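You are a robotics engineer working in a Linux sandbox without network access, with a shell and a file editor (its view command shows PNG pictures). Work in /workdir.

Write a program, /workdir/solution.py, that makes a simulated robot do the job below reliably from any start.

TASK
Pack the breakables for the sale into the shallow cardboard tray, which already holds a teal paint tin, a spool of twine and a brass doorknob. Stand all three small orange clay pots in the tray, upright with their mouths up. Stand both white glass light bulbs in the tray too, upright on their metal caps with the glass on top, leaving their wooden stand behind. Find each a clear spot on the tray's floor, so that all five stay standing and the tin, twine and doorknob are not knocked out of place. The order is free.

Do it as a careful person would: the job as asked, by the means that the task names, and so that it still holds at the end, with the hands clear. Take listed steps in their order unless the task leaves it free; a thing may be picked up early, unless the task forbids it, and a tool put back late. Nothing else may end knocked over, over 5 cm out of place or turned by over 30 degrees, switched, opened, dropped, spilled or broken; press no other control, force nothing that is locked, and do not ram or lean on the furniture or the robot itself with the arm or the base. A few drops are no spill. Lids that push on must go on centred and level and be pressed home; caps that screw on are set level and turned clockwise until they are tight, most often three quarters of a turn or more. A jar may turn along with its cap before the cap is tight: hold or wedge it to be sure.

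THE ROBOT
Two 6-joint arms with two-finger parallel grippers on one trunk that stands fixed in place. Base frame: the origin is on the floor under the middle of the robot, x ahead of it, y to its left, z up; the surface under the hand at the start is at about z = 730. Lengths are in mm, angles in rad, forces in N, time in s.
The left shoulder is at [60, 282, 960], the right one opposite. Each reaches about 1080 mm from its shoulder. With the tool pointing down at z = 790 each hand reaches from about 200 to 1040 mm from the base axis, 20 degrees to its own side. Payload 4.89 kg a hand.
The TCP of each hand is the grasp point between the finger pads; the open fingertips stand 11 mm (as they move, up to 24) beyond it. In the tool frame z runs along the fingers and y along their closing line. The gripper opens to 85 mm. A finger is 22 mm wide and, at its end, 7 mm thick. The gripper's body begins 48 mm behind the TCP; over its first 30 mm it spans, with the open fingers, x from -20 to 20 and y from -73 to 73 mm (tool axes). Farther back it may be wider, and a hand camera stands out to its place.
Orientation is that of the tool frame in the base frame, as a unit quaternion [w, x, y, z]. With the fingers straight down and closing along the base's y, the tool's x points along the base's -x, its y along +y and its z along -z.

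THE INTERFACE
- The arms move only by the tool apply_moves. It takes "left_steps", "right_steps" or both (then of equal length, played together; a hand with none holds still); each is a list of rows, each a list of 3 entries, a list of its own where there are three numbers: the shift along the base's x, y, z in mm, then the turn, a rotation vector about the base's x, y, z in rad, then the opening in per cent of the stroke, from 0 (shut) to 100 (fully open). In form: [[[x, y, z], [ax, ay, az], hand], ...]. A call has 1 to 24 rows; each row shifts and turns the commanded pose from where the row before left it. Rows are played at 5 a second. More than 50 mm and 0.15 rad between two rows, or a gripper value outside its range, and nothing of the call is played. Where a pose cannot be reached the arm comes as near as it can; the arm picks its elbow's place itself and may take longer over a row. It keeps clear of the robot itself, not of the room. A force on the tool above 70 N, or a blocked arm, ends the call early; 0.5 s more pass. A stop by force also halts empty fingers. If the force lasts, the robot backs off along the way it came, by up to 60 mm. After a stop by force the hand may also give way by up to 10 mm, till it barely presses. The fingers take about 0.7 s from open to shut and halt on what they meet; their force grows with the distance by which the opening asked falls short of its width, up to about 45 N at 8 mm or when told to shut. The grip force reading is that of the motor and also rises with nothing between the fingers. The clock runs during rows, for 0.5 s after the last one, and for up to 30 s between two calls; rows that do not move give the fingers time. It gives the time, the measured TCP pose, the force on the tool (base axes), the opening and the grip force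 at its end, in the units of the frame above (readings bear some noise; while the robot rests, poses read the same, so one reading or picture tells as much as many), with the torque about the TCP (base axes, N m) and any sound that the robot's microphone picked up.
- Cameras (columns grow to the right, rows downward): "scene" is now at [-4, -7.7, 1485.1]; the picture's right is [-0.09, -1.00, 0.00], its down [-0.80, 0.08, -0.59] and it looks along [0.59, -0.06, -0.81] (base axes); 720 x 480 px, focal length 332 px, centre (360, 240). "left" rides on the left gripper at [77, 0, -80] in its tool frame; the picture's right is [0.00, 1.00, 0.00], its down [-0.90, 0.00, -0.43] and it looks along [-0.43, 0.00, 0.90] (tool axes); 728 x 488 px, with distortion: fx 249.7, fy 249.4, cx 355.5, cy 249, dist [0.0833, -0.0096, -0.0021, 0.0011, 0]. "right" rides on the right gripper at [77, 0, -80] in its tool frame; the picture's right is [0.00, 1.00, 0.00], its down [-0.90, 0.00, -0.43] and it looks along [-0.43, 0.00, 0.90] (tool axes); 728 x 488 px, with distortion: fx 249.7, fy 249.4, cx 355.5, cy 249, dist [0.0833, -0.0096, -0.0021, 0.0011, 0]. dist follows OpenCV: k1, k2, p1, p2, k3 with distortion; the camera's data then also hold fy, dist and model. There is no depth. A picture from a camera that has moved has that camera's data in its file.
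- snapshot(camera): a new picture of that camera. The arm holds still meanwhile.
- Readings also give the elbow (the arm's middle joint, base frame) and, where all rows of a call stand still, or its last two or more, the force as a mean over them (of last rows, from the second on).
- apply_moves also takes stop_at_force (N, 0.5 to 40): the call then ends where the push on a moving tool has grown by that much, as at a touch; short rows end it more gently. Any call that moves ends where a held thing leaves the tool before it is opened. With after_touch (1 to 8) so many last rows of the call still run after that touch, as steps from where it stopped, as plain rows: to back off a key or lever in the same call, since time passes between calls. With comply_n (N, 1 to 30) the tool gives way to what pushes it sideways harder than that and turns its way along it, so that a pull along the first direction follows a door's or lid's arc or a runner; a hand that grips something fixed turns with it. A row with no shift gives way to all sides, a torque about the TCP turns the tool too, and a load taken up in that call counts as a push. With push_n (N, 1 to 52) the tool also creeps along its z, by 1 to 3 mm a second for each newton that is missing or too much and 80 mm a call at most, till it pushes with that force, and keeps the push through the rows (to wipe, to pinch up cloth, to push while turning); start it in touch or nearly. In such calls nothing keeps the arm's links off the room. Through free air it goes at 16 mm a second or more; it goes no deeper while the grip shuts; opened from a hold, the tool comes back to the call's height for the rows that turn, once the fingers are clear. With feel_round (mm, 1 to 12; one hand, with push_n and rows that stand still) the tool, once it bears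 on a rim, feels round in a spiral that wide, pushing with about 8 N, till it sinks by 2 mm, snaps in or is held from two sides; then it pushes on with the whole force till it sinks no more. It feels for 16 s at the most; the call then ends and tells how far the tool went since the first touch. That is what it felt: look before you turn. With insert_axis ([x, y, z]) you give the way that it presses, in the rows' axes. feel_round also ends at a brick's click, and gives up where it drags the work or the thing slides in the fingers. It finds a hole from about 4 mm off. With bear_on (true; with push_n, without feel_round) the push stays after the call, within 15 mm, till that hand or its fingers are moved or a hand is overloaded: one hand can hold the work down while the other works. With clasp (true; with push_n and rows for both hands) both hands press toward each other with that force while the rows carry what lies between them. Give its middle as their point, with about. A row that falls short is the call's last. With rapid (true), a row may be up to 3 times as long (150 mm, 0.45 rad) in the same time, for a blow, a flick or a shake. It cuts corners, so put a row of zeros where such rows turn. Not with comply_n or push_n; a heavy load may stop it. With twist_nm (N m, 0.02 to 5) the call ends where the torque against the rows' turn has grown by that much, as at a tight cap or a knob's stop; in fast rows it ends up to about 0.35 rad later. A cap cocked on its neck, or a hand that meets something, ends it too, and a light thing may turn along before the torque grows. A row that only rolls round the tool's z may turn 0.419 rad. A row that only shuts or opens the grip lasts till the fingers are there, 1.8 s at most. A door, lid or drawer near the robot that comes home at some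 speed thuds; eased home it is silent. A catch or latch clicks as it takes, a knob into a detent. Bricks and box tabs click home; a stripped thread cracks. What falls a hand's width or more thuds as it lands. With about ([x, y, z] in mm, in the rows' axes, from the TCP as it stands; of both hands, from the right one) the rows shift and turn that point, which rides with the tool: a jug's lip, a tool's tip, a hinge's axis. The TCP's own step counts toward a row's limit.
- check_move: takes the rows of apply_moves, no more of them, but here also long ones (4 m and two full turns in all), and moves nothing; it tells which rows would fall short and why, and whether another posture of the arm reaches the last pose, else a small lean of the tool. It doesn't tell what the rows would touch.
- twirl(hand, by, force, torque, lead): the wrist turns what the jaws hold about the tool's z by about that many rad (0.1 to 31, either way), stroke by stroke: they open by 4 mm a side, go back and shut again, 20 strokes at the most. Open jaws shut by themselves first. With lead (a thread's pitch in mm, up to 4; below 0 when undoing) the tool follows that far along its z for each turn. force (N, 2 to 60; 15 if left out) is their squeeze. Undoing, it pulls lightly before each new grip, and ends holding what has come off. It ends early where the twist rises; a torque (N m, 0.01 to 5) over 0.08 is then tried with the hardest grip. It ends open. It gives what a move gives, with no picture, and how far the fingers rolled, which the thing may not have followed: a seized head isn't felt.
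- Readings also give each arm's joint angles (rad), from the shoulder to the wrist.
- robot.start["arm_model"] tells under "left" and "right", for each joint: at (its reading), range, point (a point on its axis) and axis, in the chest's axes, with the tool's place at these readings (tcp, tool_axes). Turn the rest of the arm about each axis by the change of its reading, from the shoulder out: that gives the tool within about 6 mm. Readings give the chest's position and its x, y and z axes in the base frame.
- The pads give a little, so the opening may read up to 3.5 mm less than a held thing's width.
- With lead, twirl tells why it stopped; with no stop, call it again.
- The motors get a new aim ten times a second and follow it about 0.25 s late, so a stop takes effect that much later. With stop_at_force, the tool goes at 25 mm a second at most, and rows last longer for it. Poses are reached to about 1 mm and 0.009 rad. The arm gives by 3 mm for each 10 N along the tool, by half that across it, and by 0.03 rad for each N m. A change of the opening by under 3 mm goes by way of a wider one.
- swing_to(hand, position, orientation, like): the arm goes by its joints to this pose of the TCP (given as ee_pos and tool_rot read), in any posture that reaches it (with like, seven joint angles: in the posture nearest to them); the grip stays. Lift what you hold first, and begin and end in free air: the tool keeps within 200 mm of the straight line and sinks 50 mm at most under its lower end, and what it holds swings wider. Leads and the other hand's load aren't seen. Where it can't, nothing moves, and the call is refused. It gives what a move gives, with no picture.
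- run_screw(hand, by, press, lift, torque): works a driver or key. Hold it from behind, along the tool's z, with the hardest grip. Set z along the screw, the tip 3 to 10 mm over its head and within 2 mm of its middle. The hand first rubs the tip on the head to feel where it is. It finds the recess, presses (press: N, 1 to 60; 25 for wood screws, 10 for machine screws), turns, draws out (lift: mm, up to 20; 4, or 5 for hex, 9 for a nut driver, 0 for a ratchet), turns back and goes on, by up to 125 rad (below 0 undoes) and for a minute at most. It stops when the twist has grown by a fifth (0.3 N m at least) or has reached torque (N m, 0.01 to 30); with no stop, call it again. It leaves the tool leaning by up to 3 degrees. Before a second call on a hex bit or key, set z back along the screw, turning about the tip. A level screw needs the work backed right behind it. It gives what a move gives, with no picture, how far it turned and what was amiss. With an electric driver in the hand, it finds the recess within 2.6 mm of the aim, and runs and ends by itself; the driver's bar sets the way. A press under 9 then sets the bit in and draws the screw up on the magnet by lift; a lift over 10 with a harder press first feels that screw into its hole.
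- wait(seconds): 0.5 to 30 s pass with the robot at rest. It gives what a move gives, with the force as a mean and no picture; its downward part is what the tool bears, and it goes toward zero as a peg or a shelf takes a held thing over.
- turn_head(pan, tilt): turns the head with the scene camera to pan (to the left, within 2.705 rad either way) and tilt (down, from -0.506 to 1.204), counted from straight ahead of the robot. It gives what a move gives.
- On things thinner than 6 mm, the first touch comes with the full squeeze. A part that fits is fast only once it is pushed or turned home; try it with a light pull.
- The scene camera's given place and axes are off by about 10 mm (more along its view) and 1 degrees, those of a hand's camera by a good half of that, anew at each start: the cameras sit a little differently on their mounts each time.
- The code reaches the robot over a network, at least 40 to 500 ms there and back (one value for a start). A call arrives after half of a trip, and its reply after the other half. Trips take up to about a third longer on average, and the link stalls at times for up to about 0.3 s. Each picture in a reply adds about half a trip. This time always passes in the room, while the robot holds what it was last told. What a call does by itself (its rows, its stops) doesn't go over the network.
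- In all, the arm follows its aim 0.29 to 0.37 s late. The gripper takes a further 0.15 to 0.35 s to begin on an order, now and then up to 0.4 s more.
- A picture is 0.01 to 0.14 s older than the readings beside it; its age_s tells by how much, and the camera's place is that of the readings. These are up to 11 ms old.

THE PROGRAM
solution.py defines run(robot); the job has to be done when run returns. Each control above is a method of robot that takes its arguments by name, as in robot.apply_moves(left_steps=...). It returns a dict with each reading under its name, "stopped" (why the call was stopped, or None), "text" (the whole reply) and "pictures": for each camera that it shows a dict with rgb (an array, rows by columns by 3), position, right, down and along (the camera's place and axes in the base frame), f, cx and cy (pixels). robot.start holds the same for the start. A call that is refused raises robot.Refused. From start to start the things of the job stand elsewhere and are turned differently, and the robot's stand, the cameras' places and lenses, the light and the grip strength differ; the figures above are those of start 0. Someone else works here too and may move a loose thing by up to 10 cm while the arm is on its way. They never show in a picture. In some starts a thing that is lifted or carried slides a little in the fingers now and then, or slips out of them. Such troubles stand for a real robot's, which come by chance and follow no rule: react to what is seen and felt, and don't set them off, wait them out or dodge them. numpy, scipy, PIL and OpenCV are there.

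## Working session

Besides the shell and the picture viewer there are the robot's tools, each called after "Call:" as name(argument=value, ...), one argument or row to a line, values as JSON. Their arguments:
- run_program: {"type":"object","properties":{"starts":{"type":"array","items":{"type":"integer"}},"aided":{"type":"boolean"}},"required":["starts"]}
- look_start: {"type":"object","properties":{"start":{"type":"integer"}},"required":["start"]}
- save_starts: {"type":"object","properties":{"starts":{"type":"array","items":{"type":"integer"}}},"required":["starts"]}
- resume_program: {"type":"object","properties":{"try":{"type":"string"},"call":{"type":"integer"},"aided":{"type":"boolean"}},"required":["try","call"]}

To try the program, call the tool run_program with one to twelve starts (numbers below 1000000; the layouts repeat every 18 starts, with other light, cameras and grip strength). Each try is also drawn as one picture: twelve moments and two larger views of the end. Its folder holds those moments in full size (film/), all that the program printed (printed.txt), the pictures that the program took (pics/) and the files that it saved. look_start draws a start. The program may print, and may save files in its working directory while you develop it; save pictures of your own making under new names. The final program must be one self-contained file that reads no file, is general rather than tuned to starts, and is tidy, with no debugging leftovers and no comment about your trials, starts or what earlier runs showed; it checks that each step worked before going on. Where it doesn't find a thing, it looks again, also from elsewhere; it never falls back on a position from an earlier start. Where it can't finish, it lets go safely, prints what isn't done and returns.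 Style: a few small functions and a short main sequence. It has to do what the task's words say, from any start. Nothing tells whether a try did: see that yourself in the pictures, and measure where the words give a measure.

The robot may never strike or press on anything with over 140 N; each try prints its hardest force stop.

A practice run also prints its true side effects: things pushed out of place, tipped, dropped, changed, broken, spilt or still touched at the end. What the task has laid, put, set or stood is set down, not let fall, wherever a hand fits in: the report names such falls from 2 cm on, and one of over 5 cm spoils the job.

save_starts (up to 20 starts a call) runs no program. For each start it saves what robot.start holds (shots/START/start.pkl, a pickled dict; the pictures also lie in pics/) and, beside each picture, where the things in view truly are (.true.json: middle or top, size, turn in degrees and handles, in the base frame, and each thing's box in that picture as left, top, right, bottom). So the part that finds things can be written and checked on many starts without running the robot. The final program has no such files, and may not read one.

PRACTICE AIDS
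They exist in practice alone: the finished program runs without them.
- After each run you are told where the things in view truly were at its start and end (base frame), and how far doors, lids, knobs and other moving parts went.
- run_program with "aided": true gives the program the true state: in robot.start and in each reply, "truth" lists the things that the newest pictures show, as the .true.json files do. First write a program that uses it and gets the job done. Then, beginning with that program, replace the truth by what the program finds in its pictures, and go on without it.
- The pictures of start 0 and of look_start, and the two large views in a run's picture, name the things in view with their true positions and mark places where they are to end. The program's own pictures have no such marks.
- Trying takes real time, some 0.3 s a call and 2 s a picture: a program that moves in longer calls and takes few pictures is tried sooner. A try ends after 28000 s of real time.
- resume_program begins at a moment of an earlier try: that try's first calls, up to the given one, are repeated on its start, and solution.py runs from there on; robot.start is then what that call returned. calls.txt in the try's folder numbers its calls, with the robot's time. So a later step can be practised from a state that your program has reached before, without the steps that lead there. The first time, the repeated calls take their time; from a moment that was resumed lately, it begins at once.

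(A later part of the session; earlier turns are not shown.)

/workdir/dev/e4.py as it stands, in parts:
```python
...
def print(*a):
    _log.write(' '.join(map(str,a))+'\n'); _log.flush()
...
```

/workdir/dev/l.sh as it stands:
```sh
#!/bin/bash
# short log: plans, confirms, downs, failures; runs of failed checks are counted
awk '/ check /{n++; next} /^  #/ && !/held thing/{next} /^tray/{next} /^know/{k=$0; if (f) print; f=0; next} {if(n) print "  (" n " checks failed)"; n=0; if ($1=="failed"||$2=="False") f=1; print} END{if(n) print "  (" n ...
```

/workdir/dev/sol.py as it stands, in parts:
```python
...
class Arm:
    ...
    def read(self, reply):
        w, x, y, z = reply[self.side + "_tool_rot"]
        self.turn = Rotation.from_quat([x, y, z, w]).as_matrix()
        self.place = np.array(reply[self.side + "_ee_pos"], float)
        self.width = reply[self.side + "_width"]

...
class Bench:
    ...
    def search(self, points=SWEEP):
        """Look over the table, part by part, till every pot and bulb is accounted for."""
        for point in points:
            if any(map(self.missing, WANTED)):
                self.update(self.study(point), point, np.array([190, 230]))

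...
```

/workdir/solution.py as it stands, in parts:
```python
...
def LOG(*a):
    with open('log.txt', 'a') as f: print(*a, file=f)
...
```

```bash
cd /workdir && python - <<'EOF'
import glob, re, numpy as np
for f in sorted(glob.glob('runs/031_start*/log.txt')):
    L=open(f).read().splitlines(); put=None; poses=[]
    for l in L:
        if l.startswith('plan'):
            put=np.array([float(x) for x in re.search(r'-> \[([^\]]*)\]',l).group(1).split()]); poses=[]
        m=re.match(r'  #(\d+) t[\d.]+ \w+ \[([^\]]*)\]',l)
        if m: poses.append(np.array([float(x) for x in m.group(2).split(',')]))
        if l.startswith('down'):
            near=[p for p in poses if np.linalg.norm((p-put)[:2])<15]
            print(l[:10],[np.round(np.linalg.norm((p-put)[:2]),1).item() for p in near],[round(p[2]-put[2]) for p in near])
EOF
dev/l.sh runs/031_start303 130
```

```text
down True  [2.5, 3.2, 3.2, 1.5] [128, 10, 10, 0]
down True  [1.4, 0.8, 0.4] [92, 11, 1]
down True  [1.8, 1.9, 1.7] [100, 8, 4]
down True  [1.8, 2.0, 0.6] [91, 11, 0]
down True  [2.3, 1.7, 0.9] [94, 8, -1]
down True  [2.9, 2.3, 2.1, 0.9] [130, 9, 9, 0]
down True  [3.8, 3.1, 1.2] [87, 13, 0]
down True  [1.0, 2.9, 2.0] [104, 8, 0]
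down True  [0.6, 0.4, 1.2] [91, 10, 2]
down True  [1.4, 1.9, 1.0] [90, 11, 0]
plan right pot (0, 0, 58) gc 0.0 [ 428 -358 788] zyx [ 0 30 0] c-9.8 -> [ 515 -111 792] zyx [90 30 -0] c-4.5
confirm 0.96 [0 0 0]
down True [ 0.8 -1.42 -0.5 ] 78.8
plan left pot (0, 0, 58) gc 0.0 [429 245 788] zyx [-20 30 -0] c-10.0 -> [489 70 792] zyx [-60 30 0] c-5.7
confirm 0.96 [ 0.5 -0.5 0 ]
down True [0.34 0.7 1.3 ] 73.0
plan left pot (0, 0, 58) gc 0.0 [451 482 788] zyx [10 30 -0] c-9.7 -> [468 -25 792] zyx [-40 30 -0] c-5.8
confirm 0.13 [-6 4.5 0 ]
failed pick [478.7 487.9 844.2] 85.2
know [451 482] | tin 0.78 [ 593 -175 734]; knob 0.65 [ 516 -191 734]; twine 0.47 [ 451 -185 734]; bulb 0.95 [950 68 738]; bulb 0.8
plan left pot (0, 0, 58) gc 0.0 [444 542 788] zyx [20 30 -0] c-9.8 -> [468 -25 792] zyx [-40 30 -0] c-5.5
confirm 0.96 [1 1 0]
down True [1.58 1.21 4.3 ] 73.1
plan left bulb (0, 0, 73) gc 0 [950 68 811] zyx [-40 -32 0] c-8.6 -> [586 57 807] zyx [-30 -32 -0] c-9.8
confirm 0.83 [-1 3.5 0 ]
down True [0.31 0.33 0.2 ] 59.1
plan right bulb (0, 0, 73) gc 0 [950 -11 811] zyx [ 20 -32 -0] c-9.8 -> [583 -36 807] zyx [ 30 -32 0] c-9.7
confirm 0.78 [-1 -1.5 0 ]
down True [-1.01 -0.43 -0.7 ] 57.3
know [526 -51] | tin 0.77 [ 593 -177 734]; knob 0.60 [ 516 -192 734]; twine 0.54 [ 451 -189 734]; pot 0.87 [ 515 -116 734]; pot 0.
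```

```bash
cd /workdir && cp dev/sol.py solution.py && cp dev/sol.py dev/sol_v3.py && grep -c "LOG\|truth\|Spy" solution.py; awk 'length>120' solution.py | wc -l
```

```text
0
0
```

Call:
run_program(
  starts=[5004,5005,5006,5007,5008,5009,5010,5011,5012],
)

```text
start 5004: the program ran to its end; ended at 353 s after 210 calls; force stops 0; side effects: none; picture: runs/032_start5004/film.png
truly, at the start (base frame, mm): clay pot middle [402.0, -361.0, 765.0], turned -80.0 degrees; cob tray top [475.0, -50.0, 734.0], turned -90.0 degrees; clay pot middle [359.0, 392.0, 765.0], turned -117.0 degrees; clay pot middle [538.0, 389.0, 765.0], turned 6.0 degrees; light bulb middle [900.0, 70.0, 788.0], turned -90.0 degrees; light bulb middle [900.0, -10.0, 788.0], turned -90.0 degrees; enamel tin middle [543.0, -175.0, 783.0], turned 180.0 degrees; twine spool middle [400.0, -185.0, 764.0], turned 180.0 degrees; brass doorknob middle [467.0, -190.0, 764.0], turned 180.0 degrees; left screw middle [720.0, 385.0, 806.0], slid to 0.0 (shut 0.0, open 24.0); right screw middle [720.0, 275.0, 806.0], slid to 0.0 (shut 0.0, open 24.0); screw block middle [720.0, 330.0, 760.0], turned -90.0 degrees; long screwdriver middle [659.0, -61.0, 742.0], turned -85.0 degrees; dead battery box middle [760.0, 540.0, 767.0], turned -90.0 degrees; torch battery middle [894.0, 300.0, 760.0], turned -84.0 degrees; cob tray middle [475.0, -50.0, 757.0], turned -90.0 degrees
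truly, at the end (base frame, mm): clay pot middle [464.0, -109.0, 769.0], turned 10.0 degrees; cob tray top [475.0, -50.0, 734.0], turned -90.0 degrees; clay pot middle [439.0, 73.0, 769.0], turned -176.0 degrees; clay pot middle [416.0, -24.0, 769.0], turned -33.0 degrees; light bulb middle [541.0, 55.0, 784.0], turned -79.0 degrees; light bulb middle [536.0, -37.0, 784.0], turned -70.0 degrees; enamel tin middle [543.0, -175.0, 783.0], turned 180.0 degrees; twine spool middle [400.0, -185.0, 764.0], turned 180.0 degrees; brass doorknob middle [467.0, -190.0, 764.0], turned 180.0 degrees; chair leg middle [625.0, -390.0, 750.0], turned -90.0 degrees; sold stamp middle [640.0, 620.0, 769.0], turned -100.0 degrees; cash box key middle [674.0, 710.0, 838.0], turned 180.0 degrees; cash box lock middle [674.0, 710.0, 820.0], turned to 0.0 degrees (shut 0.0, open 90.0); earth strap middle [670.0, -600.0, 737.0], turned -95.0 degrees; chair rail middle [710.0, -391.0, 742.0], turned 176.0 degrees; right screw middle [720.0, 275.0, 806.0], slid to 0.0 (shut 0.0, open 24.0)
truly, parts that move: left screw slides from 0 (shut) to 24 (open) mm: 0 at the start, 0 to 0 on the way, 0 at the end; right screw slides from 0 (shut) to 24 (open) mm: 0 at the start, 0 to 0 on the way, 0 at the end; cash box lock turns from 0 (shut) to 90 (open) degrees: 0 at the start, 0 to 0 on the way, 0 at the end; spring scale pan slides from 0 (shut) to 24 (open) mm: 0.1 at the start, 0.1 to 0.1 on the way, 0.1 at the end; driver trigger slides from 0 (shut) to 4 (open) mm: -0 at the start, -0 to -0 on the way, -0 at the end; cell tester probe slides from 0 (shut) to 22 (open) mm: -0 at the start, -0 to -0 on the way, -0 at the end; bulb tester test key slides from 0 (shut) to 4 (open) mm: -0 at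 the start, -0 to -0 on the way, -0 at the end
Done: 3 of 3 pots seen standing in the tray.
Done: 2 of 2 bulbs seen standing in the tray.

start 5005: the program ran to its end; ended at 322 s after 151 calls; force stops 0; side effects: none; picture: runs/032_start5005/film.png
truly, at the start (base frame, mm): clay pot middle [477.0, -471.0, 765.0], turned 106.0 degrees; cob tray top [475.0, -100.0, 734.0], turned -90.0 degrees; clay pot middle [353.0, 204.0, 765.0], turned -102.0 degrees; clay pot middle [563.0, 187.0, 765.0], turned 176.0 degrees; light bulb middle [900.0, 20.0, 788.0], turned -90.0 degrees; light bulb middle [900.0, -60.0, 788.0], turned -90.0 degrees; enamel tin middle [543.0, -225.0, 783.0], turned 180.0 degrees; twine spool middle [400.0, -235.0, 764.0], turned 180.0 degrees; brass doorknob middle [467.0, -240.0, 764.0], turned 180.0 degrees; chair rail middle [710.0, -441.0, 742.0], turned 176.0 degrees; chair leg middle [625.0, -440.0, 750.0], turned -90.0 degrees; iron weight middle [900.0, -300.0, 764.0], turned -90.0 degrees; right screw middle [720.0, 225.0, 806.0], slid to 0.0 (shut 0.0, open 24.0); iron weight middle [900.0, -230.0, 759.0], turned -90.0 degrees; sale ticket middle [650.0, 70.0, 731.0], turned -92.0 degrees; iron weight middle [900.0, -160.0, 754.0], turned -90.0 degrees
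truly, at the end (base frame, mm): clay pot middle [467.0, -158.0, 769.0], turned -156.0 degrees; cob tray top [475.0, -100.0, 734.0], turned -90.0 degrees; clay pot middle [413.0, -72.0, 769.0], turned -112.0 degrees; clay pot middle [443.0, 19.0, 769.0], turned 140.0 degrees; light bulb middle [543.0, 7.0, 784.0], turned -90.0 degrees; light bulb middle [538.0, -83.0, 784.0], turned -82.0 degrees; enamel tin middle [543.0, -225.0, 783.0], turned 180.0 degrees; twine spool middle [400.0, -235.0, 764.0], turned 180.0 degrees; brass doorknob middle [467.0, -240.0, 764.0], turned 180.0 degrees; chair leg middle [625.0, -440.0, 750.0], turned -90.0 degrees; cash box key middle [674.0, 660.0, 838.0], turned 180.0 degrees; sold stamp middle [640.0, 570.0, 769.0], turned -100.0 degrees; cash box lock middle [674.0, 660.0, 820.0], turned to 0.0 degrees (shut 0.0, open 90.0); left screw middle [720.0, 335.0, 806.0], slid to 0.0 (shut 0.0, open 24.0); chair rail middle [710.0, -441.0, 742.0], turned 176.0 degrees; dead battery box middle [760.0, 490.0, 767.0], turned -90.0 degrees
truly, parts that move: right screw slides from 0 (shut) to 24 (open) mm: 0 at the start, 0 to 0 on the way, 0 at the end; left screw slides from 0 (shut) to 24 (open) mm: 0 at the start, 0 to 0 on the way, 0 at the end; cash box lock turns from 0 (shut) to 90 (open) degrees: 0 at the start, 0 to 0 on the way, 0 at the end; spring scale pan slides from 0 (shut) to 24 (open) mm: 0.1 at the start, 0.1 to 0.1 on the way, 0.1 at the end; cell tester probe slides from 0 (shut) to 22 (open) mm: -0 at the start, -0 to -0 on the way, -0 at the end; bulb tester test key slides from 0 (shut) to 4 (open) mm: -0 at the start, -0 to -0 on the way, -0 at the end
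Done: 3 of 3 pots seen standing in the tray.
Done: 2 of 2 bulbs seen standing in the tray.

start 5006: the program ran to its end; ended at 315 s after 173 calls; force stops 0; side effects: none; picture: runs/032_start5006/film.png
truly, at the start (base frame, mm): clay pot middle [533.0, -557.0, 765.0], turned -71.0 degrees; cob tray top [475.0, -100.0, 734.0], turned -90.0 degrees; clay pot middle [453.0, 244.0, 765.0], turned -27.0 degrees; clay pot middle [424.0, 424.0, 765.0], turned 145.0 degrees; light bulb middle [900.0, 20.0, 788.0], turned -90.0 degrees; light bulb middle [900.0, -60.0, 788.0], turned -90.0 degrees; enamel tin middle [543.0, -225.0, 783.0], turned 180.0 degrees; twine spool middle [400.0, -235.0, 764.0], turned 180.0 degrees; brass doorknob middle [467.0, -240.0, 764.0], turned 180.0 degrees; left screw middle [720.0, 335.0, 806.0], slid to 0.0 (shut 0.0, open 24.0); right screw middle [720.0, 225.0, 806.0], slid to 0.0 (shut 0.0, open 24.0); screw block middle [720.0, 280.0, 760.0], turned -90.0 degrees; torch battery middle [894.0, 250.0, 760.0], turned -84.0 degrees; torch battery middle [896.0, 185.0, 760.0], turned -115.0 degrees; dead battery box middle [760.0, 490.0, 767.0], turned -90.0 degrees; chair leg middle [625.0, -440.0, 750.0], turned -90.0 degrees
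truly, at the end (base frame, mm): clay pot middle [464.0, -160.0, 769.0], turned 47.0 degrees; cob tray top [475.0, -100.0, 734.0], turned -90.0 degrees; clay pot middle [439.0, 21.0, 769.0], turned -67.0 degrees; clay pot middle [414.0, -73.0, 769.0], turned 95.0 degrees; light bulb middle [537.0, 4.0, 784.0], turned -90.0 degrees; light bulb middle [537.0, -87.0, 784.0], turned -70.0 degrees; enamel tin middle [543.0, -225.0, 783.0], turned 180.0 degrees; twine spool middle [400.0, -235.0, 764.0], turned 180.0 degrees; brass doorknob middle [467.0, -240.0, 764.0], turned 180.0 degrees; chair leg middle [625.0, -440.0, 750.0], turned -90.0 degrees; cash box key middle [674.0, 660.0, 838.0], turned 180.0 degrees; sold stamp middle [640.0, 570.0, 769.0], turned -100.0 degrees; cash box lock middle [674.0, 660.0, 820.0], turned to 0.0 degrees (shut 0.0, open 90.0); left screw middle [720.0, 335.0, 806.0], slid to 0.0 (shut 0.0, open 24.0); chair rail middle [710.0, -441.0, 742.0], turned 176.0 degrees; earth strap middle [670.0, -650.0, 737.0], turned -95.0 degrees
truly, parts that move: left screw slides from 0 (shut) to 24 (open) mm: 0 at the start, 0 to 0 on the way, 0 at the end; right screw slides from 0 (shut) to 24 (open) mm: 0 at the start, 0 to 0 on the way, 0 at the end; cash box lock turns from 0 (shut) to 90 (open) degrees: 0 at the start, 0 to 0 on the way, 0 at the end; spring scale pan slides from 0 (shut) to 24 (open) mm: 0.1 at the start, 0.1 to 0.1 on the way, 0.1 at the end; cell tester probe slides from 0 (shut) to 22 (open) mm: -0 at the start, -0 to -0 on the way, -0 at the end; bulb tester test key slides from 0 (shut) to 4 (open) mm: -0 at the start, -0 to -0 on the way, -0 at the end
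Done: 3 of 3 pots seen standing in the tray.
Done: 2 of 2 bulbs seen standing in the tray.

start 5007: the program ran to its end; ended at 303 s after 173 calls; force stops 0; side effects: none; picture: runs/032_start5007/film.png
truly, at the start (base frame, mm): clay pot middle [387.0, -499.0, 765.0], turned 53.0 degrees; cob tray top [475.0, -50.0, 734.0], turned -90.0 degrees; clay pot middle [364.0, 257.0, 765.0], turned -9.0 degrees; clay pot middle [394.0, 494.0, 765.0], turned -122.0 degrees; light bulb middle [900.0, 70.0, 788.0], turned -90.0 degrees; light bulb middle [900.0, -10.0, 788.0], turned -90.0 degrees; enamel tin middle [543.0, -175.0, 783.0], turned 180.0 degrees; twine spool middle [400.0, -185.0, 764.0], turned 180.0 degrees; brass doorknob middle [467.0, -190.0, 764.0], turned 180.0 degrees; left screw middle [720.0, 385.0, 806.0], slid to 0.0 (shut 0.0, open 24.0); right screw middle [720.0, 275.0, 806.0], slid to 0.0 (shut 0.0, open 24.0); screw block middle [720.0, 330.0, 760.0], turned -90.0 degrees; cob tray middle [475.0, -50.0, 757.0], turned -90.0 degrees; long screwdriver middle [659.0, -61.0, 742.0], turned -85.0 degrees; chair leg middle [625.0, -390.0, 750.0], turned -90.0 degrees; chair rail middle [710.0, -391.0, 742.0], turned 176.0 degrees
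truly, at the end (base frame, mm): clay pot middle [465.0, -112.0, 769.0], turned 163.0 degrees; cob tray top [475.0, -50.0, 734.0], turned -90.0 degrees; clay pot middle [436.0, 71.0, 769.0], turned -61.0 degrees; clay pot middle [415.0, -27.0, 769.0], turned 177.0 degrees; light bulb middle [536.0, 56.0, 784.0], turned -85.0 degrees; light bulb middle [535.0, -36.0, 784.0], turned -74.0 degrees; enamel tin middle [543.0, -175.0, 783.0], turned 180.0 degrees; twine spool middle [400.0, -185.0, 764.0], turned 180.0 degrees; brass doorknob middle [467.0, -190.0, 764.0], turned 180.0 degrees; chair leg middle [625.0, -390.0, 750.0], turned -90.0 degrees; left screw middle [720.0, 385.0, 806.0], slid to 0.0 (shut 0.0, open 24.0); sold stamp middle [640.0, 620.0, 769.0], turned -100.0 degrees; cash box key middle [674.0, 710.0, 838.0], turned 180.0 degrees; earth strap middle [670.0, -600.0, 737.0], turned -95.0 degrees; cash box lock middle [674.0, 710.0, 820.0], turned to 0.0 degrees (shut 0.0, open 90.0); chair rail middle [710.0, -391.0, 742.0], turned 176.0 degrees
truly, parts that move: left screw slides from 0 (shut) to 24 (open) mm: 0 at the start, 0 to 0 on the way, 0 at the end; right screw slides from 0 (shut) to 24 (open) mm: 0 at the start, 0 to 0 on the way, 0 at the end; cash box lock turns from 0 (shut) to 90 (open) degrees: 0 at the start, 0 to 0 on the way, 0 at the end; spring scale pan slides from 0 (shut) to 24 (open) mm: 0.1 at the start, 0.1 to 0.1 on the way, 0.1 at the end; cell tester probe slides from 0 (shut) to 22 (open) mm: -0 at the start, -0 to -0 on the way, -0 at the end; bulb tester test key slides from 0 (shut) to 4 (open) mm: -0 at the start, -0 to -0 on the way, -0 at the end
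Done: 3 of 3 pots seen standing in the tray.
Done: 2 of 2 bulbs seen standing in the tray.

start 5008: the program ran to its end; ended at 261 s after 153 calls; force stops 0; side effects: none; picture: runs/032_start5008/film.png
truly, at the start (base frame, mm): clay pot middle [424.0, -469.0, 765.0], turned 166.0 degrees; cob tray top [475.0, -100.0, 734.0], turned -90.0 degrees; clay pot middle [566.0, 243.0, 765.0], turned 92.0 degrees; clay pot middle [505.0, 379.0, 765.0], turned -108.0 degrees; light bulb middle [900.0, 20.0, 788.0], turned -90.0 degrees; light bulb middle [900.0, -60.0, 788.0], turned -90.0 degrees; enamel tin middle [543.0, -225.0, 783.0], turned 180.0 degrees; twine spool middle [400.0, -235.0, 764.0], turned 180.0 degrees; brass doorknob middle [467.0, -240.0, 764.0], turned 180.0 degrees; left screw middle [720.0, 335.0, 806.0], slid to 0.0 (shut 0.0, open 24.0); right screw middle [720.0, 225.0, 806.0], slid to 0.0 (shut 0.0, open 24.0); screw block middle [720.0, 280.0, 760.0], turned -90.0 degrees; dead battery box middle [760.0, 490.0, 767.0], turned -90.0 degrees; driver trigger middle [890.0, 478.0, 796.0], slid to -0.0 (shut 0.0, open 4.0); torch battery middle [894.0, 250.0, 760.0], turned -84.0 degrees; chair leg middle [625.0, -440.0, 750.0], turned -90.0 degrees
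truly, at the end (base frame, mm): clay pot middle [467.0, -162.0, 769.0], turned -96.0 degrees; cob tray top [475.0, -100.0, 734.0], turned -90.0 degrees; clay pot middle [443.0, 19.0, 769.0], turned 63.0 degrees; clay pot middle [414.0, -75.0, 769.0], turned -79.0 degrees; light bulb middle [539.0, -1.0, 784.0], turned -90.0 degrees; light bulb middle [536.0, -89.0, 784.0], turned -90.0 degrees; enamel tin middle [543.0, -225.0, 783.0], turned 180.0 degrees; twine spool middle [400.0, -235.0, 764.0], turned 180.0 degrees; brass doorknob middle [467.0, -240.0, 764.0], turned 180.0 degrees; chair leg middle [625.0, -440.0, 750.0], turned -90.0 degrees; cash box key middle [674.0, 660.0, 838.0], turned 180.0 degrees; sold stamp middle [640.0, 570.0, 769.0], turned -100.0 degrees; cash box lock middle [674.0, 660.0, 820.0], turned to 0.0 degrees (shut 0.0, open 90.0); left screw middle [720.0, 335.0, 806.0], slid to 0.0 (shut 0.0, open 24.0); chair rail middle [710.0, -441.0, 742.0], turned 176.0 degrees; earth strap middle [670.0, -650.0, 737.0], turned -95.0 degrees
truly, parts that move: left screw slides from 0 (shut) to 24 (open) mm: 0 at the start, 0 to 0 on the way, 0 at the end; right screw slides from 0 (shut) to 24 (open) mm: 0 at the start, 0 to 0 on the way, 0 at the end; driver trigger slides from 0 (shut) to 4 (open) mm: -0 at the start, -0 to -0 on the way, -0 at the end; cash box lock turns from 0 (shut) to 90 (open) degrees: 0 at the start, 0 to 0 on the way, 0 at the end; spring scale pan slides from 0 (shut) to 24 (open) mm: 0.1 at the start, 0.1 to 0.1 on the way, 0.1 at the end; cell tester probe slides from 0 (shut) to 22 (open) mm: -0 at the start, -0 to -0 on the way, -0 at the end; bulb tester test key slides from 0 (shut) to 4 (open) mm: -0 at the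 start, -0 to -0 on the way, -0 at the end
Done: 3 of 3 pots seen standing in the tray.
Done: 2 of 2 bulbs seen standing in the tray.

start 5009: the program ran to its end; ended at 286 s after 153 calls; force stops 0; side effects: none; picture: runs/032_start5009/film.png
truly, at the start (base frame, mm): clay pot middle [420.0, -313.0, 765.0], turned -28.0 degrees; cob tray top [475.0, -50.0, 734.0], turned -90.0 degrees; clay pot middle [352.0, 375.0, 765.0], turned -3.0 degrees; clay pot middle [506.0, 500.0, 765.0], turned -44.0 degrees; light bulb middle [900.0, 70.0, 788.0], turned -90.0 degrees; light bulb middle [900.0, -10.0, 788.0], turned -90.0 degrees; enamel tin middle [543.0, -175.0, 783.0], turned 180.0 degrees; twine spool middle [400.0, -185.0, 764.0], turned 180.0 degrees; brass doorknob middle [467.0, -190.0, 764.0], turned 180.0 degrees; cob tray middle [475.0, -50.0, 757.0], turned -90.0 degrees; long screwdriver middle [659.0, -61.0, 742.0], turned -85.0 degrees; right screw middle [720.0, 275.0, 806.0], slid to 0.0 (shut 0.0, open 24.0); left screw middle [720.0, 385.0, 806.0], slid to 0.0 (shut 0.0, open 24.0); screw block middle [720.0, 330.0, 760.0], turned -90.0 degrees; chair leg middle [625.0, -390.0, 750.0], turned -90.0 degrees; sale ticket middle [650.0, 120.0, 731.0], turned -92.0 degrees
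truly, at the end (base frame, mm): clay pot middle [463.0, -107.0, 769.0], turned 52.0 degrees; cob tray top [475.0, -50.0, 734.0], turned -90.0 degrees; clay pot middle [442.0, 73.0, 769.0], turned -68.0 degrees; clay pot middle [409.0, -21.0, 769.0], turned -97.0 degrees; light bulb middle [538.0, 52.0, 784.0], turned -80.0 degrees; light bulb middle [534.0, -35.0, 784.0], turned -77.0 degrees; enamel tin middle [543.0, -175.0, 783.0], turned 180.0 degrees; twine spool middle [400.0, -185.0, 764.0], turned 180.0 degrees; brass doorknob middle [467.0, -190.0, 764.0], turned 180.0 degrees; chair leg middle [625.0, -390.0, 750.0], turned -90.0 degrees; left screw middle [720.0, 385.0, 806.0], slid to 0.0 (shut 0.0, open 24.0); sold stamp middle [640.0, 620.0, 769.0], turned -100.0 degrees; cash box key middle [674.0, 710.0, 838.0], turned 180.0 degrees; earth strap middle [670.0, -600.0, 737.0], turned -95.0 degrees; cash box lock middle [674.0, 710.0, 820.0], turned to 0.0 degrees (shut 0.0, open 90.0); chair rail middle [710.0, -391.0, 742.0], turned 176.0 degrees
truly, parts that move: right screw slides from 0 (shut) to 24 (open) mm: 0 at the start, 0 to 0 on the way, 0 at the end; left screw slides from 0 (shut) to 24 (open) mm: 0 at the start, 0 to 0 on the way, 0 at the end; cash box lock turns from 0 (shut) to 90 (open) degrees: 0 at the start, 0 to 0 on the way, 0 at the end; spring scale pan slides from 0 (shut) to 24 (open) mm: 0.1 at the start, 0.1 to 0.1 on the way, 0.1 at the end; cell tester probe slides from 0 (shut) to 22 (open) mm: -0 at the start, -0 to -0 on the way, -0 at the end; bulb tester test key slides from 0 (shut) to 4 (open) mm: -0 at the start, -0 to -0 on the way, -0 at the end
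Done: 3 of 3 pots seen standing in the tray.
Done: 2 of 2 bulbs seen standing in the tray.

start 5010: the program ran to its end; ended at 273 s after 150 calls; force stops 0; side effects: none; picture: runs/032_start5010/film.png
truly, at the start (base frame, mm): clay pot middle [580.0, -553.0, 765.0], turned -42.0 degrees; cob tray top [525.0, -100.0, 734.0], turned -90.0 degrees; clay pot middle [508.0, 155.0, 765.0], turned 36.0 degrees; clay pot middle [658.0, 472.0, 765.0], turned 173.0 degrees; light bulb middle [950.0, 20.0, 788.0], turned -90.0 degrees; light bulb middle [950.0, -60.0, 788.0], turned -90.0 degrees; enamel tin middle [593.0, -225.0, 783.0], turned 180.0 degrees; twine spool middle [450.0, -235.0, 764.0], turned 180.0 degrees; brass doorknob middle [517.0, -240.0, 764.0], turned 180.0 degrees; right screw middle [770.0, 225.0, 806.0], slid to 0.0 (shut 0.0, open 24.0); left screw middle [770.0, 335.0, 806.0], slid to 0.0 (shut 0.0, open 24.0); cob tray middle [525.0, -100.0, 757.0], turned -90.0 degrees; chair leg middle [675.0, -440.0, 750.0], turned -90.0 degrees; screw block middle [770.0, 280.0, 760.0], turned -90.0 degrees; long screwdriver middle [709.0, -111.0, 742.0], turned -85.0 degrees; chair rail middle [760.0, -441.0, 742.0], turned 176.0 degrees
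truly, at the end (base frame, mm): clay pot middle [516.0, -157.0, 769.0], turned -2.0 degrees; cob tray top [525.0, -100.0, 734.0], turned -90.0 degrees; clay pot middle [492.0, 22.0, 769.0], turned 6.0 degrees; clay pot middle [466.0, -75.0, 769.0], turned 113.0 degrees; light bulb middle [591.0, 5.0, 784.0], turned -91.0 degrees; light bulb middle [588.0, -84.0, 784.0], turned -80.0 degrees; enamel tin middle [593.0, -225.0, 783.0], turned 180.0 degrees; twine spool middle [450.0, -235.0, 764.0], turned 180.0 degrees; brass doorknob middle [517.0, -240.0, 764.0], turned 180.0 degrees; chair leg middle [675.0, -440.0, 750.0], turned -90.0 degrees; sold stamp middle [690.0, 570.0, 769.0], turned -100.0 degrees; chair rail middle [760.0, -441.0, 742.0], turned 176.0 degrees; earth strap middle [720.0, -650.0, 737.0], turned -95.0 degrees; dead battery box middle [810.0, 490.0, 767.0], turned -90.0 degrees; cash box handle middle [746.0, 750.0, 822.0], turned to -0.0 degrees (shut 0.0, open 90.0); screw block middle [770.0, 280.0, 760.0], turned -90.0 degrees
truly, parts that move: right screw slides from 0 (shut) to 24 (open) mm: 0 at the start, 0 to 0 on the way, 0 at the end; left screw slides from 0 (shut) to 24 (open) mm: 0 at the start, 0 to 0 on the way, 0 at the end; cash box lock turns from 0 (shut) to 90 (open) degrees: 0 at the start, 0 to 0 on the way, 0 at the end; spring scale pan slides from 0 (shut) to 24 (open) mm: 0.1 at the start, 0.1 to 0.1 on the way, 0.1 at the end; cash box handle turns from 0 (shut) to 90 (open) degrees: -0 at the start, -0 to -0 on the way, -0 at the end; cell tester probe slides from 0 (shut) to 22 (open) mm: -0 at the start, -0 to -0 on the way, -0 at the end; bulb tester test key slides from 0 (shut) to 4 (open) mm: -0 at the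 start, -0 to -0 on the way, -0 at the end
Done: 3 of 3 pots seen standing in the tray.
Done: 2 of 2 bulbs seen standing in the tray.

start 5011: the program ran to its end; ended at 276 s after 152 calls; force stops 0; side effects: none; picture: runs/032_start5011/film.png
truly, at the start (base frame, mm): clay pot middle [363.0, -564.0, 765.0], turned 91.0 degrees; cob tray top [475.0, -50.0, 734.0], turned -90.0 degrees; clay pot middle [376.0, 358.0, 765.0], turned 146.0 degrees; clay pot middle [543.0, 231.0, 765.0], turned 118.0 degrees; light bulb middle [900.0, 70.0, 788.0], turned -90.0 degrees; light bulb middle [900.0, -10.0, 788.0], turned -90.0 degrees; enamel tin middle [543.0, -175.0, 783.0], turned 180.0 degrees; twine spool middle [400.0, -185.0, 764.0], turned 180.0 degrees; brass doorknob middle [467.0, -190.0, 764.0], turned 180.0 degrees; left screw middle [720.0, 385.0, 806.0], slid to 0.0 (shut 0.0, open 24.0); right screw middle [720.0, 275.0, 806.0], slid to 0.0 (shut 0.0, open 24.0); screw block middle [720.0, 330.0, 760.0], turned -90.0 degrees; dead battery box middle [760.0, 540.0, 767.0], turned -90.0 degrees; torch battery middle [894.0, 300.0, 760.0], turned -84.0 degrees; torch battery middle [896.0, 235.0, 760.0], turned -115.0 degrees; sold stamp middle [640.0, 620.0, 769.0], turned -100.0 degrees
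truly, at the end (base frame, mm): clay pot middle [465.0, -113.0, 769.0], turned -148.0 degrees; cob tray top [475.0, -50.0, 734.0], turned -90.0 degrees; clay pot middle [419.0, -28.0, 769.0], turned 97.0 degrees; clay pot middle [443.0, 68.0, 769.0], turned 87.0 degrees; light bulb middle [540.0, 48.0, 784.0], turned -80.0 degrees; light bulb middle [532.0, -43.0, 784.0], turned -60.0 degrees; enamel tin middle [543.0, -175.0, 783.0], turned 180.0 degrees; twine spool middle [400.0, -185.0, 764.0], turned 180.0 degrees; brass doorknob middle [467.0, -190.0, 764.0], turned 180.0 degrees; chair leg middle [625.0, -390.0, 750.0], turned -90.0 degrees; left screw middle [720.0, 385.0, 806.0], slid to 0.0 (shut 0.0, open 24.0); sold stamp middle [640.0, 620.0, 769.0], turned -100.0 degrees; cash box key middle [674.0, 710.0, 838.0], turned 180.0 degrees; cash box lock middle [674.0, 710.0, 820.0], turned to 0.0 degrees (shut 0.0, open 90.0); earth strap middle [670.0, -600.0, 737.0], turned -95.0 degrees; chair rail middle [710.0, -391.0, 742.0], turned 176.0 degrees
truly, parts that move: left screw slides from 0 (shut) to 24 (open) mm: 0 at the start, 0 to 0 on the way, 0 at the end; right screw slides from 0 (shut) to 24 (open) mm: 0 at the start, 0 to 0 on the way, 0 at the end; cash box lock turns from 0 (shut) to 90 (open) degrees: 0 at the start, 0 to 0 on the way, 0 at the end; driver trigger slides from 0 (shut) to 4 (open) mm: -0 at the start, -0 to -0 on the way, -0 at the end; spring scale pan slides from 0 (shut) to 24 (open) mm: 0.1 at the start, 0.1 to 0.1 on the way, 0.1 at the end; cell tester probe slides from 0 (shut) to 22 (open) mm: -0 at the start, -0 to -0 on the way, -0 at the end; bulb tester test key slides from 0 (shut) to 4 (open) mm: -0 at the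 start, -0 to -0 on the way, -0 at the end
Done: 3 of 3 pots seen standing in the tray.
Done: 2 of 2 bulbs seen standing in the tray.

start 5012: the program ran to its end; ended at 269 s after 150 calls; force stops 0; side effects: none; picture: runs/032_start5012/film.png
truly, at the start (base frame, mm): clay pot middle [527.0, -375.0, 765.0], turned 78.0 degrees; cob tray top [475.0, 0.0, 734.0], turned -90.0 degrees; clay pot middle [407.0, 389.0, 765.0], turned 27.0 degrees; clay pot middle [480.0, 522.0, 765.0], turned -24.0 degrees; light bulb middle [900.0, 120.0, 788.0], turned -90.0 degrees; light bulb middle [900.0, 40.0, 788.0], turned -90.0 degrees; enamel tin middle [543.0, -125.0, 783.0], turned 180.0 degrees; twine spool middle [400.0, -135.0, 764.0], turned 180.0 degrees; brass doorknob middle [467.0, -140.0, 764.0], turned 180.0 degrees; left screw middle [720.0, 435.0, 806.0], slid to 0.0 (shut 0.0, open 24.0); right screw middle [720.0, 325.0, 806.0], slid to 0.0 (shut 0.0, open 24.0); screw block middle [720.0, 380.0, 760.0], turned -90.0 degrees; cob tray middle [475.0, 0.0, 757.0], turned -90.0 degrees; long screwdriver middle [659.0, -11.0, 742.0], turned -85.0 degrees; chair leg middle [625.0, -340.0, 750.0], turned -90.0 degrees; dead battery box middle [760.0, 590.0, 767.0], turned -90.0 degrees
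truly, at the end (base frame, mm): clay pot middle [465.0, -60.0, 769.0], turned 167.0 degrees; cob tray top [475.0, 0.0, 734.0], turned -90.0 degrees; clay pot middle [440.0, 123.0, 769.0], turned -33.0 degrees; clay pot middle [415.0, 25.0, 769.0], turned -85.0 degrees; light bulb middle [535.0, 105.0, 784.0], turned -80.0 degrees; light bulb middle [535.0, 10.0, 784.0], turned -120.0 degrees; enamel tin middle [543.0, -125.0, 783.0], turned 180.0 degrees; twine spool middle [400.0, -135.0, 764.0], turned 180.0 degrees; brass doorknob middle [467.0, -140.0, 764.0], turned 180.0 degrees; left screw middle [720.0, 435.0, 806.0], slid to 0.0 (shut 0.0, open 24.0); chair leg middle [625.0, -340.0, 750.0], turned -90.0 degrees; earth strap middle [670.0, -550.0, 737.0], turned -95.0 degrees; right screw middle [720.0, 325.0, 806.0], slid to 0.0 (shut 0.0, open 24.0); sold stamp middle [640.0, 670.0, 769.0], turned -100.0 degrees; screw block middle [720.0, 380.0, 760.0], turned -90.0 degrees; cash box key middle [674.0, 760.0, 838.0], turned 180.0 degrees
truly, parts that move: left screw slides from 0 (shut) to 24 (open) mm: 0 at the start, 0 to 0 on the way, 0 at the end; right screw slides from 0 (shut) to 24 (open) mm: 0 at the start, 0 to 0 on the way, 0 at the end; spring scale pan slides from 0 (shut) to 24 (open) mm: 0.1 at the start, 0.1 to 0.1 on the way, 0.1 at the end; cash box lock turns from 0 (shut) to 90 (open) degrees: 0 at the start, 0 to 0 on the way, 0 at the end; cell tester probe slides from 0 (shut) to 22 (open) mm: -0 at the start, -0 to -0 on the way, -0 at the end; bulb tester test key slides from 0 (shut) to 4 (open) mm: -0 at the start, -0 to -0 on the way, -0 at the end
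Done: 3 of 3 pots seen standing in the tray.
Done: 2 of 2 bulbs seen standing in the tray.
```

```bash
cd /workdir && cmp solution.py dev/sol.py && cmp solution.py runs/032_start5004/solution.py && echo "clean file in place" && ls runs | tail -3
```

```text
clean file in place
032_start5010
032_start5011
032_start5012
```

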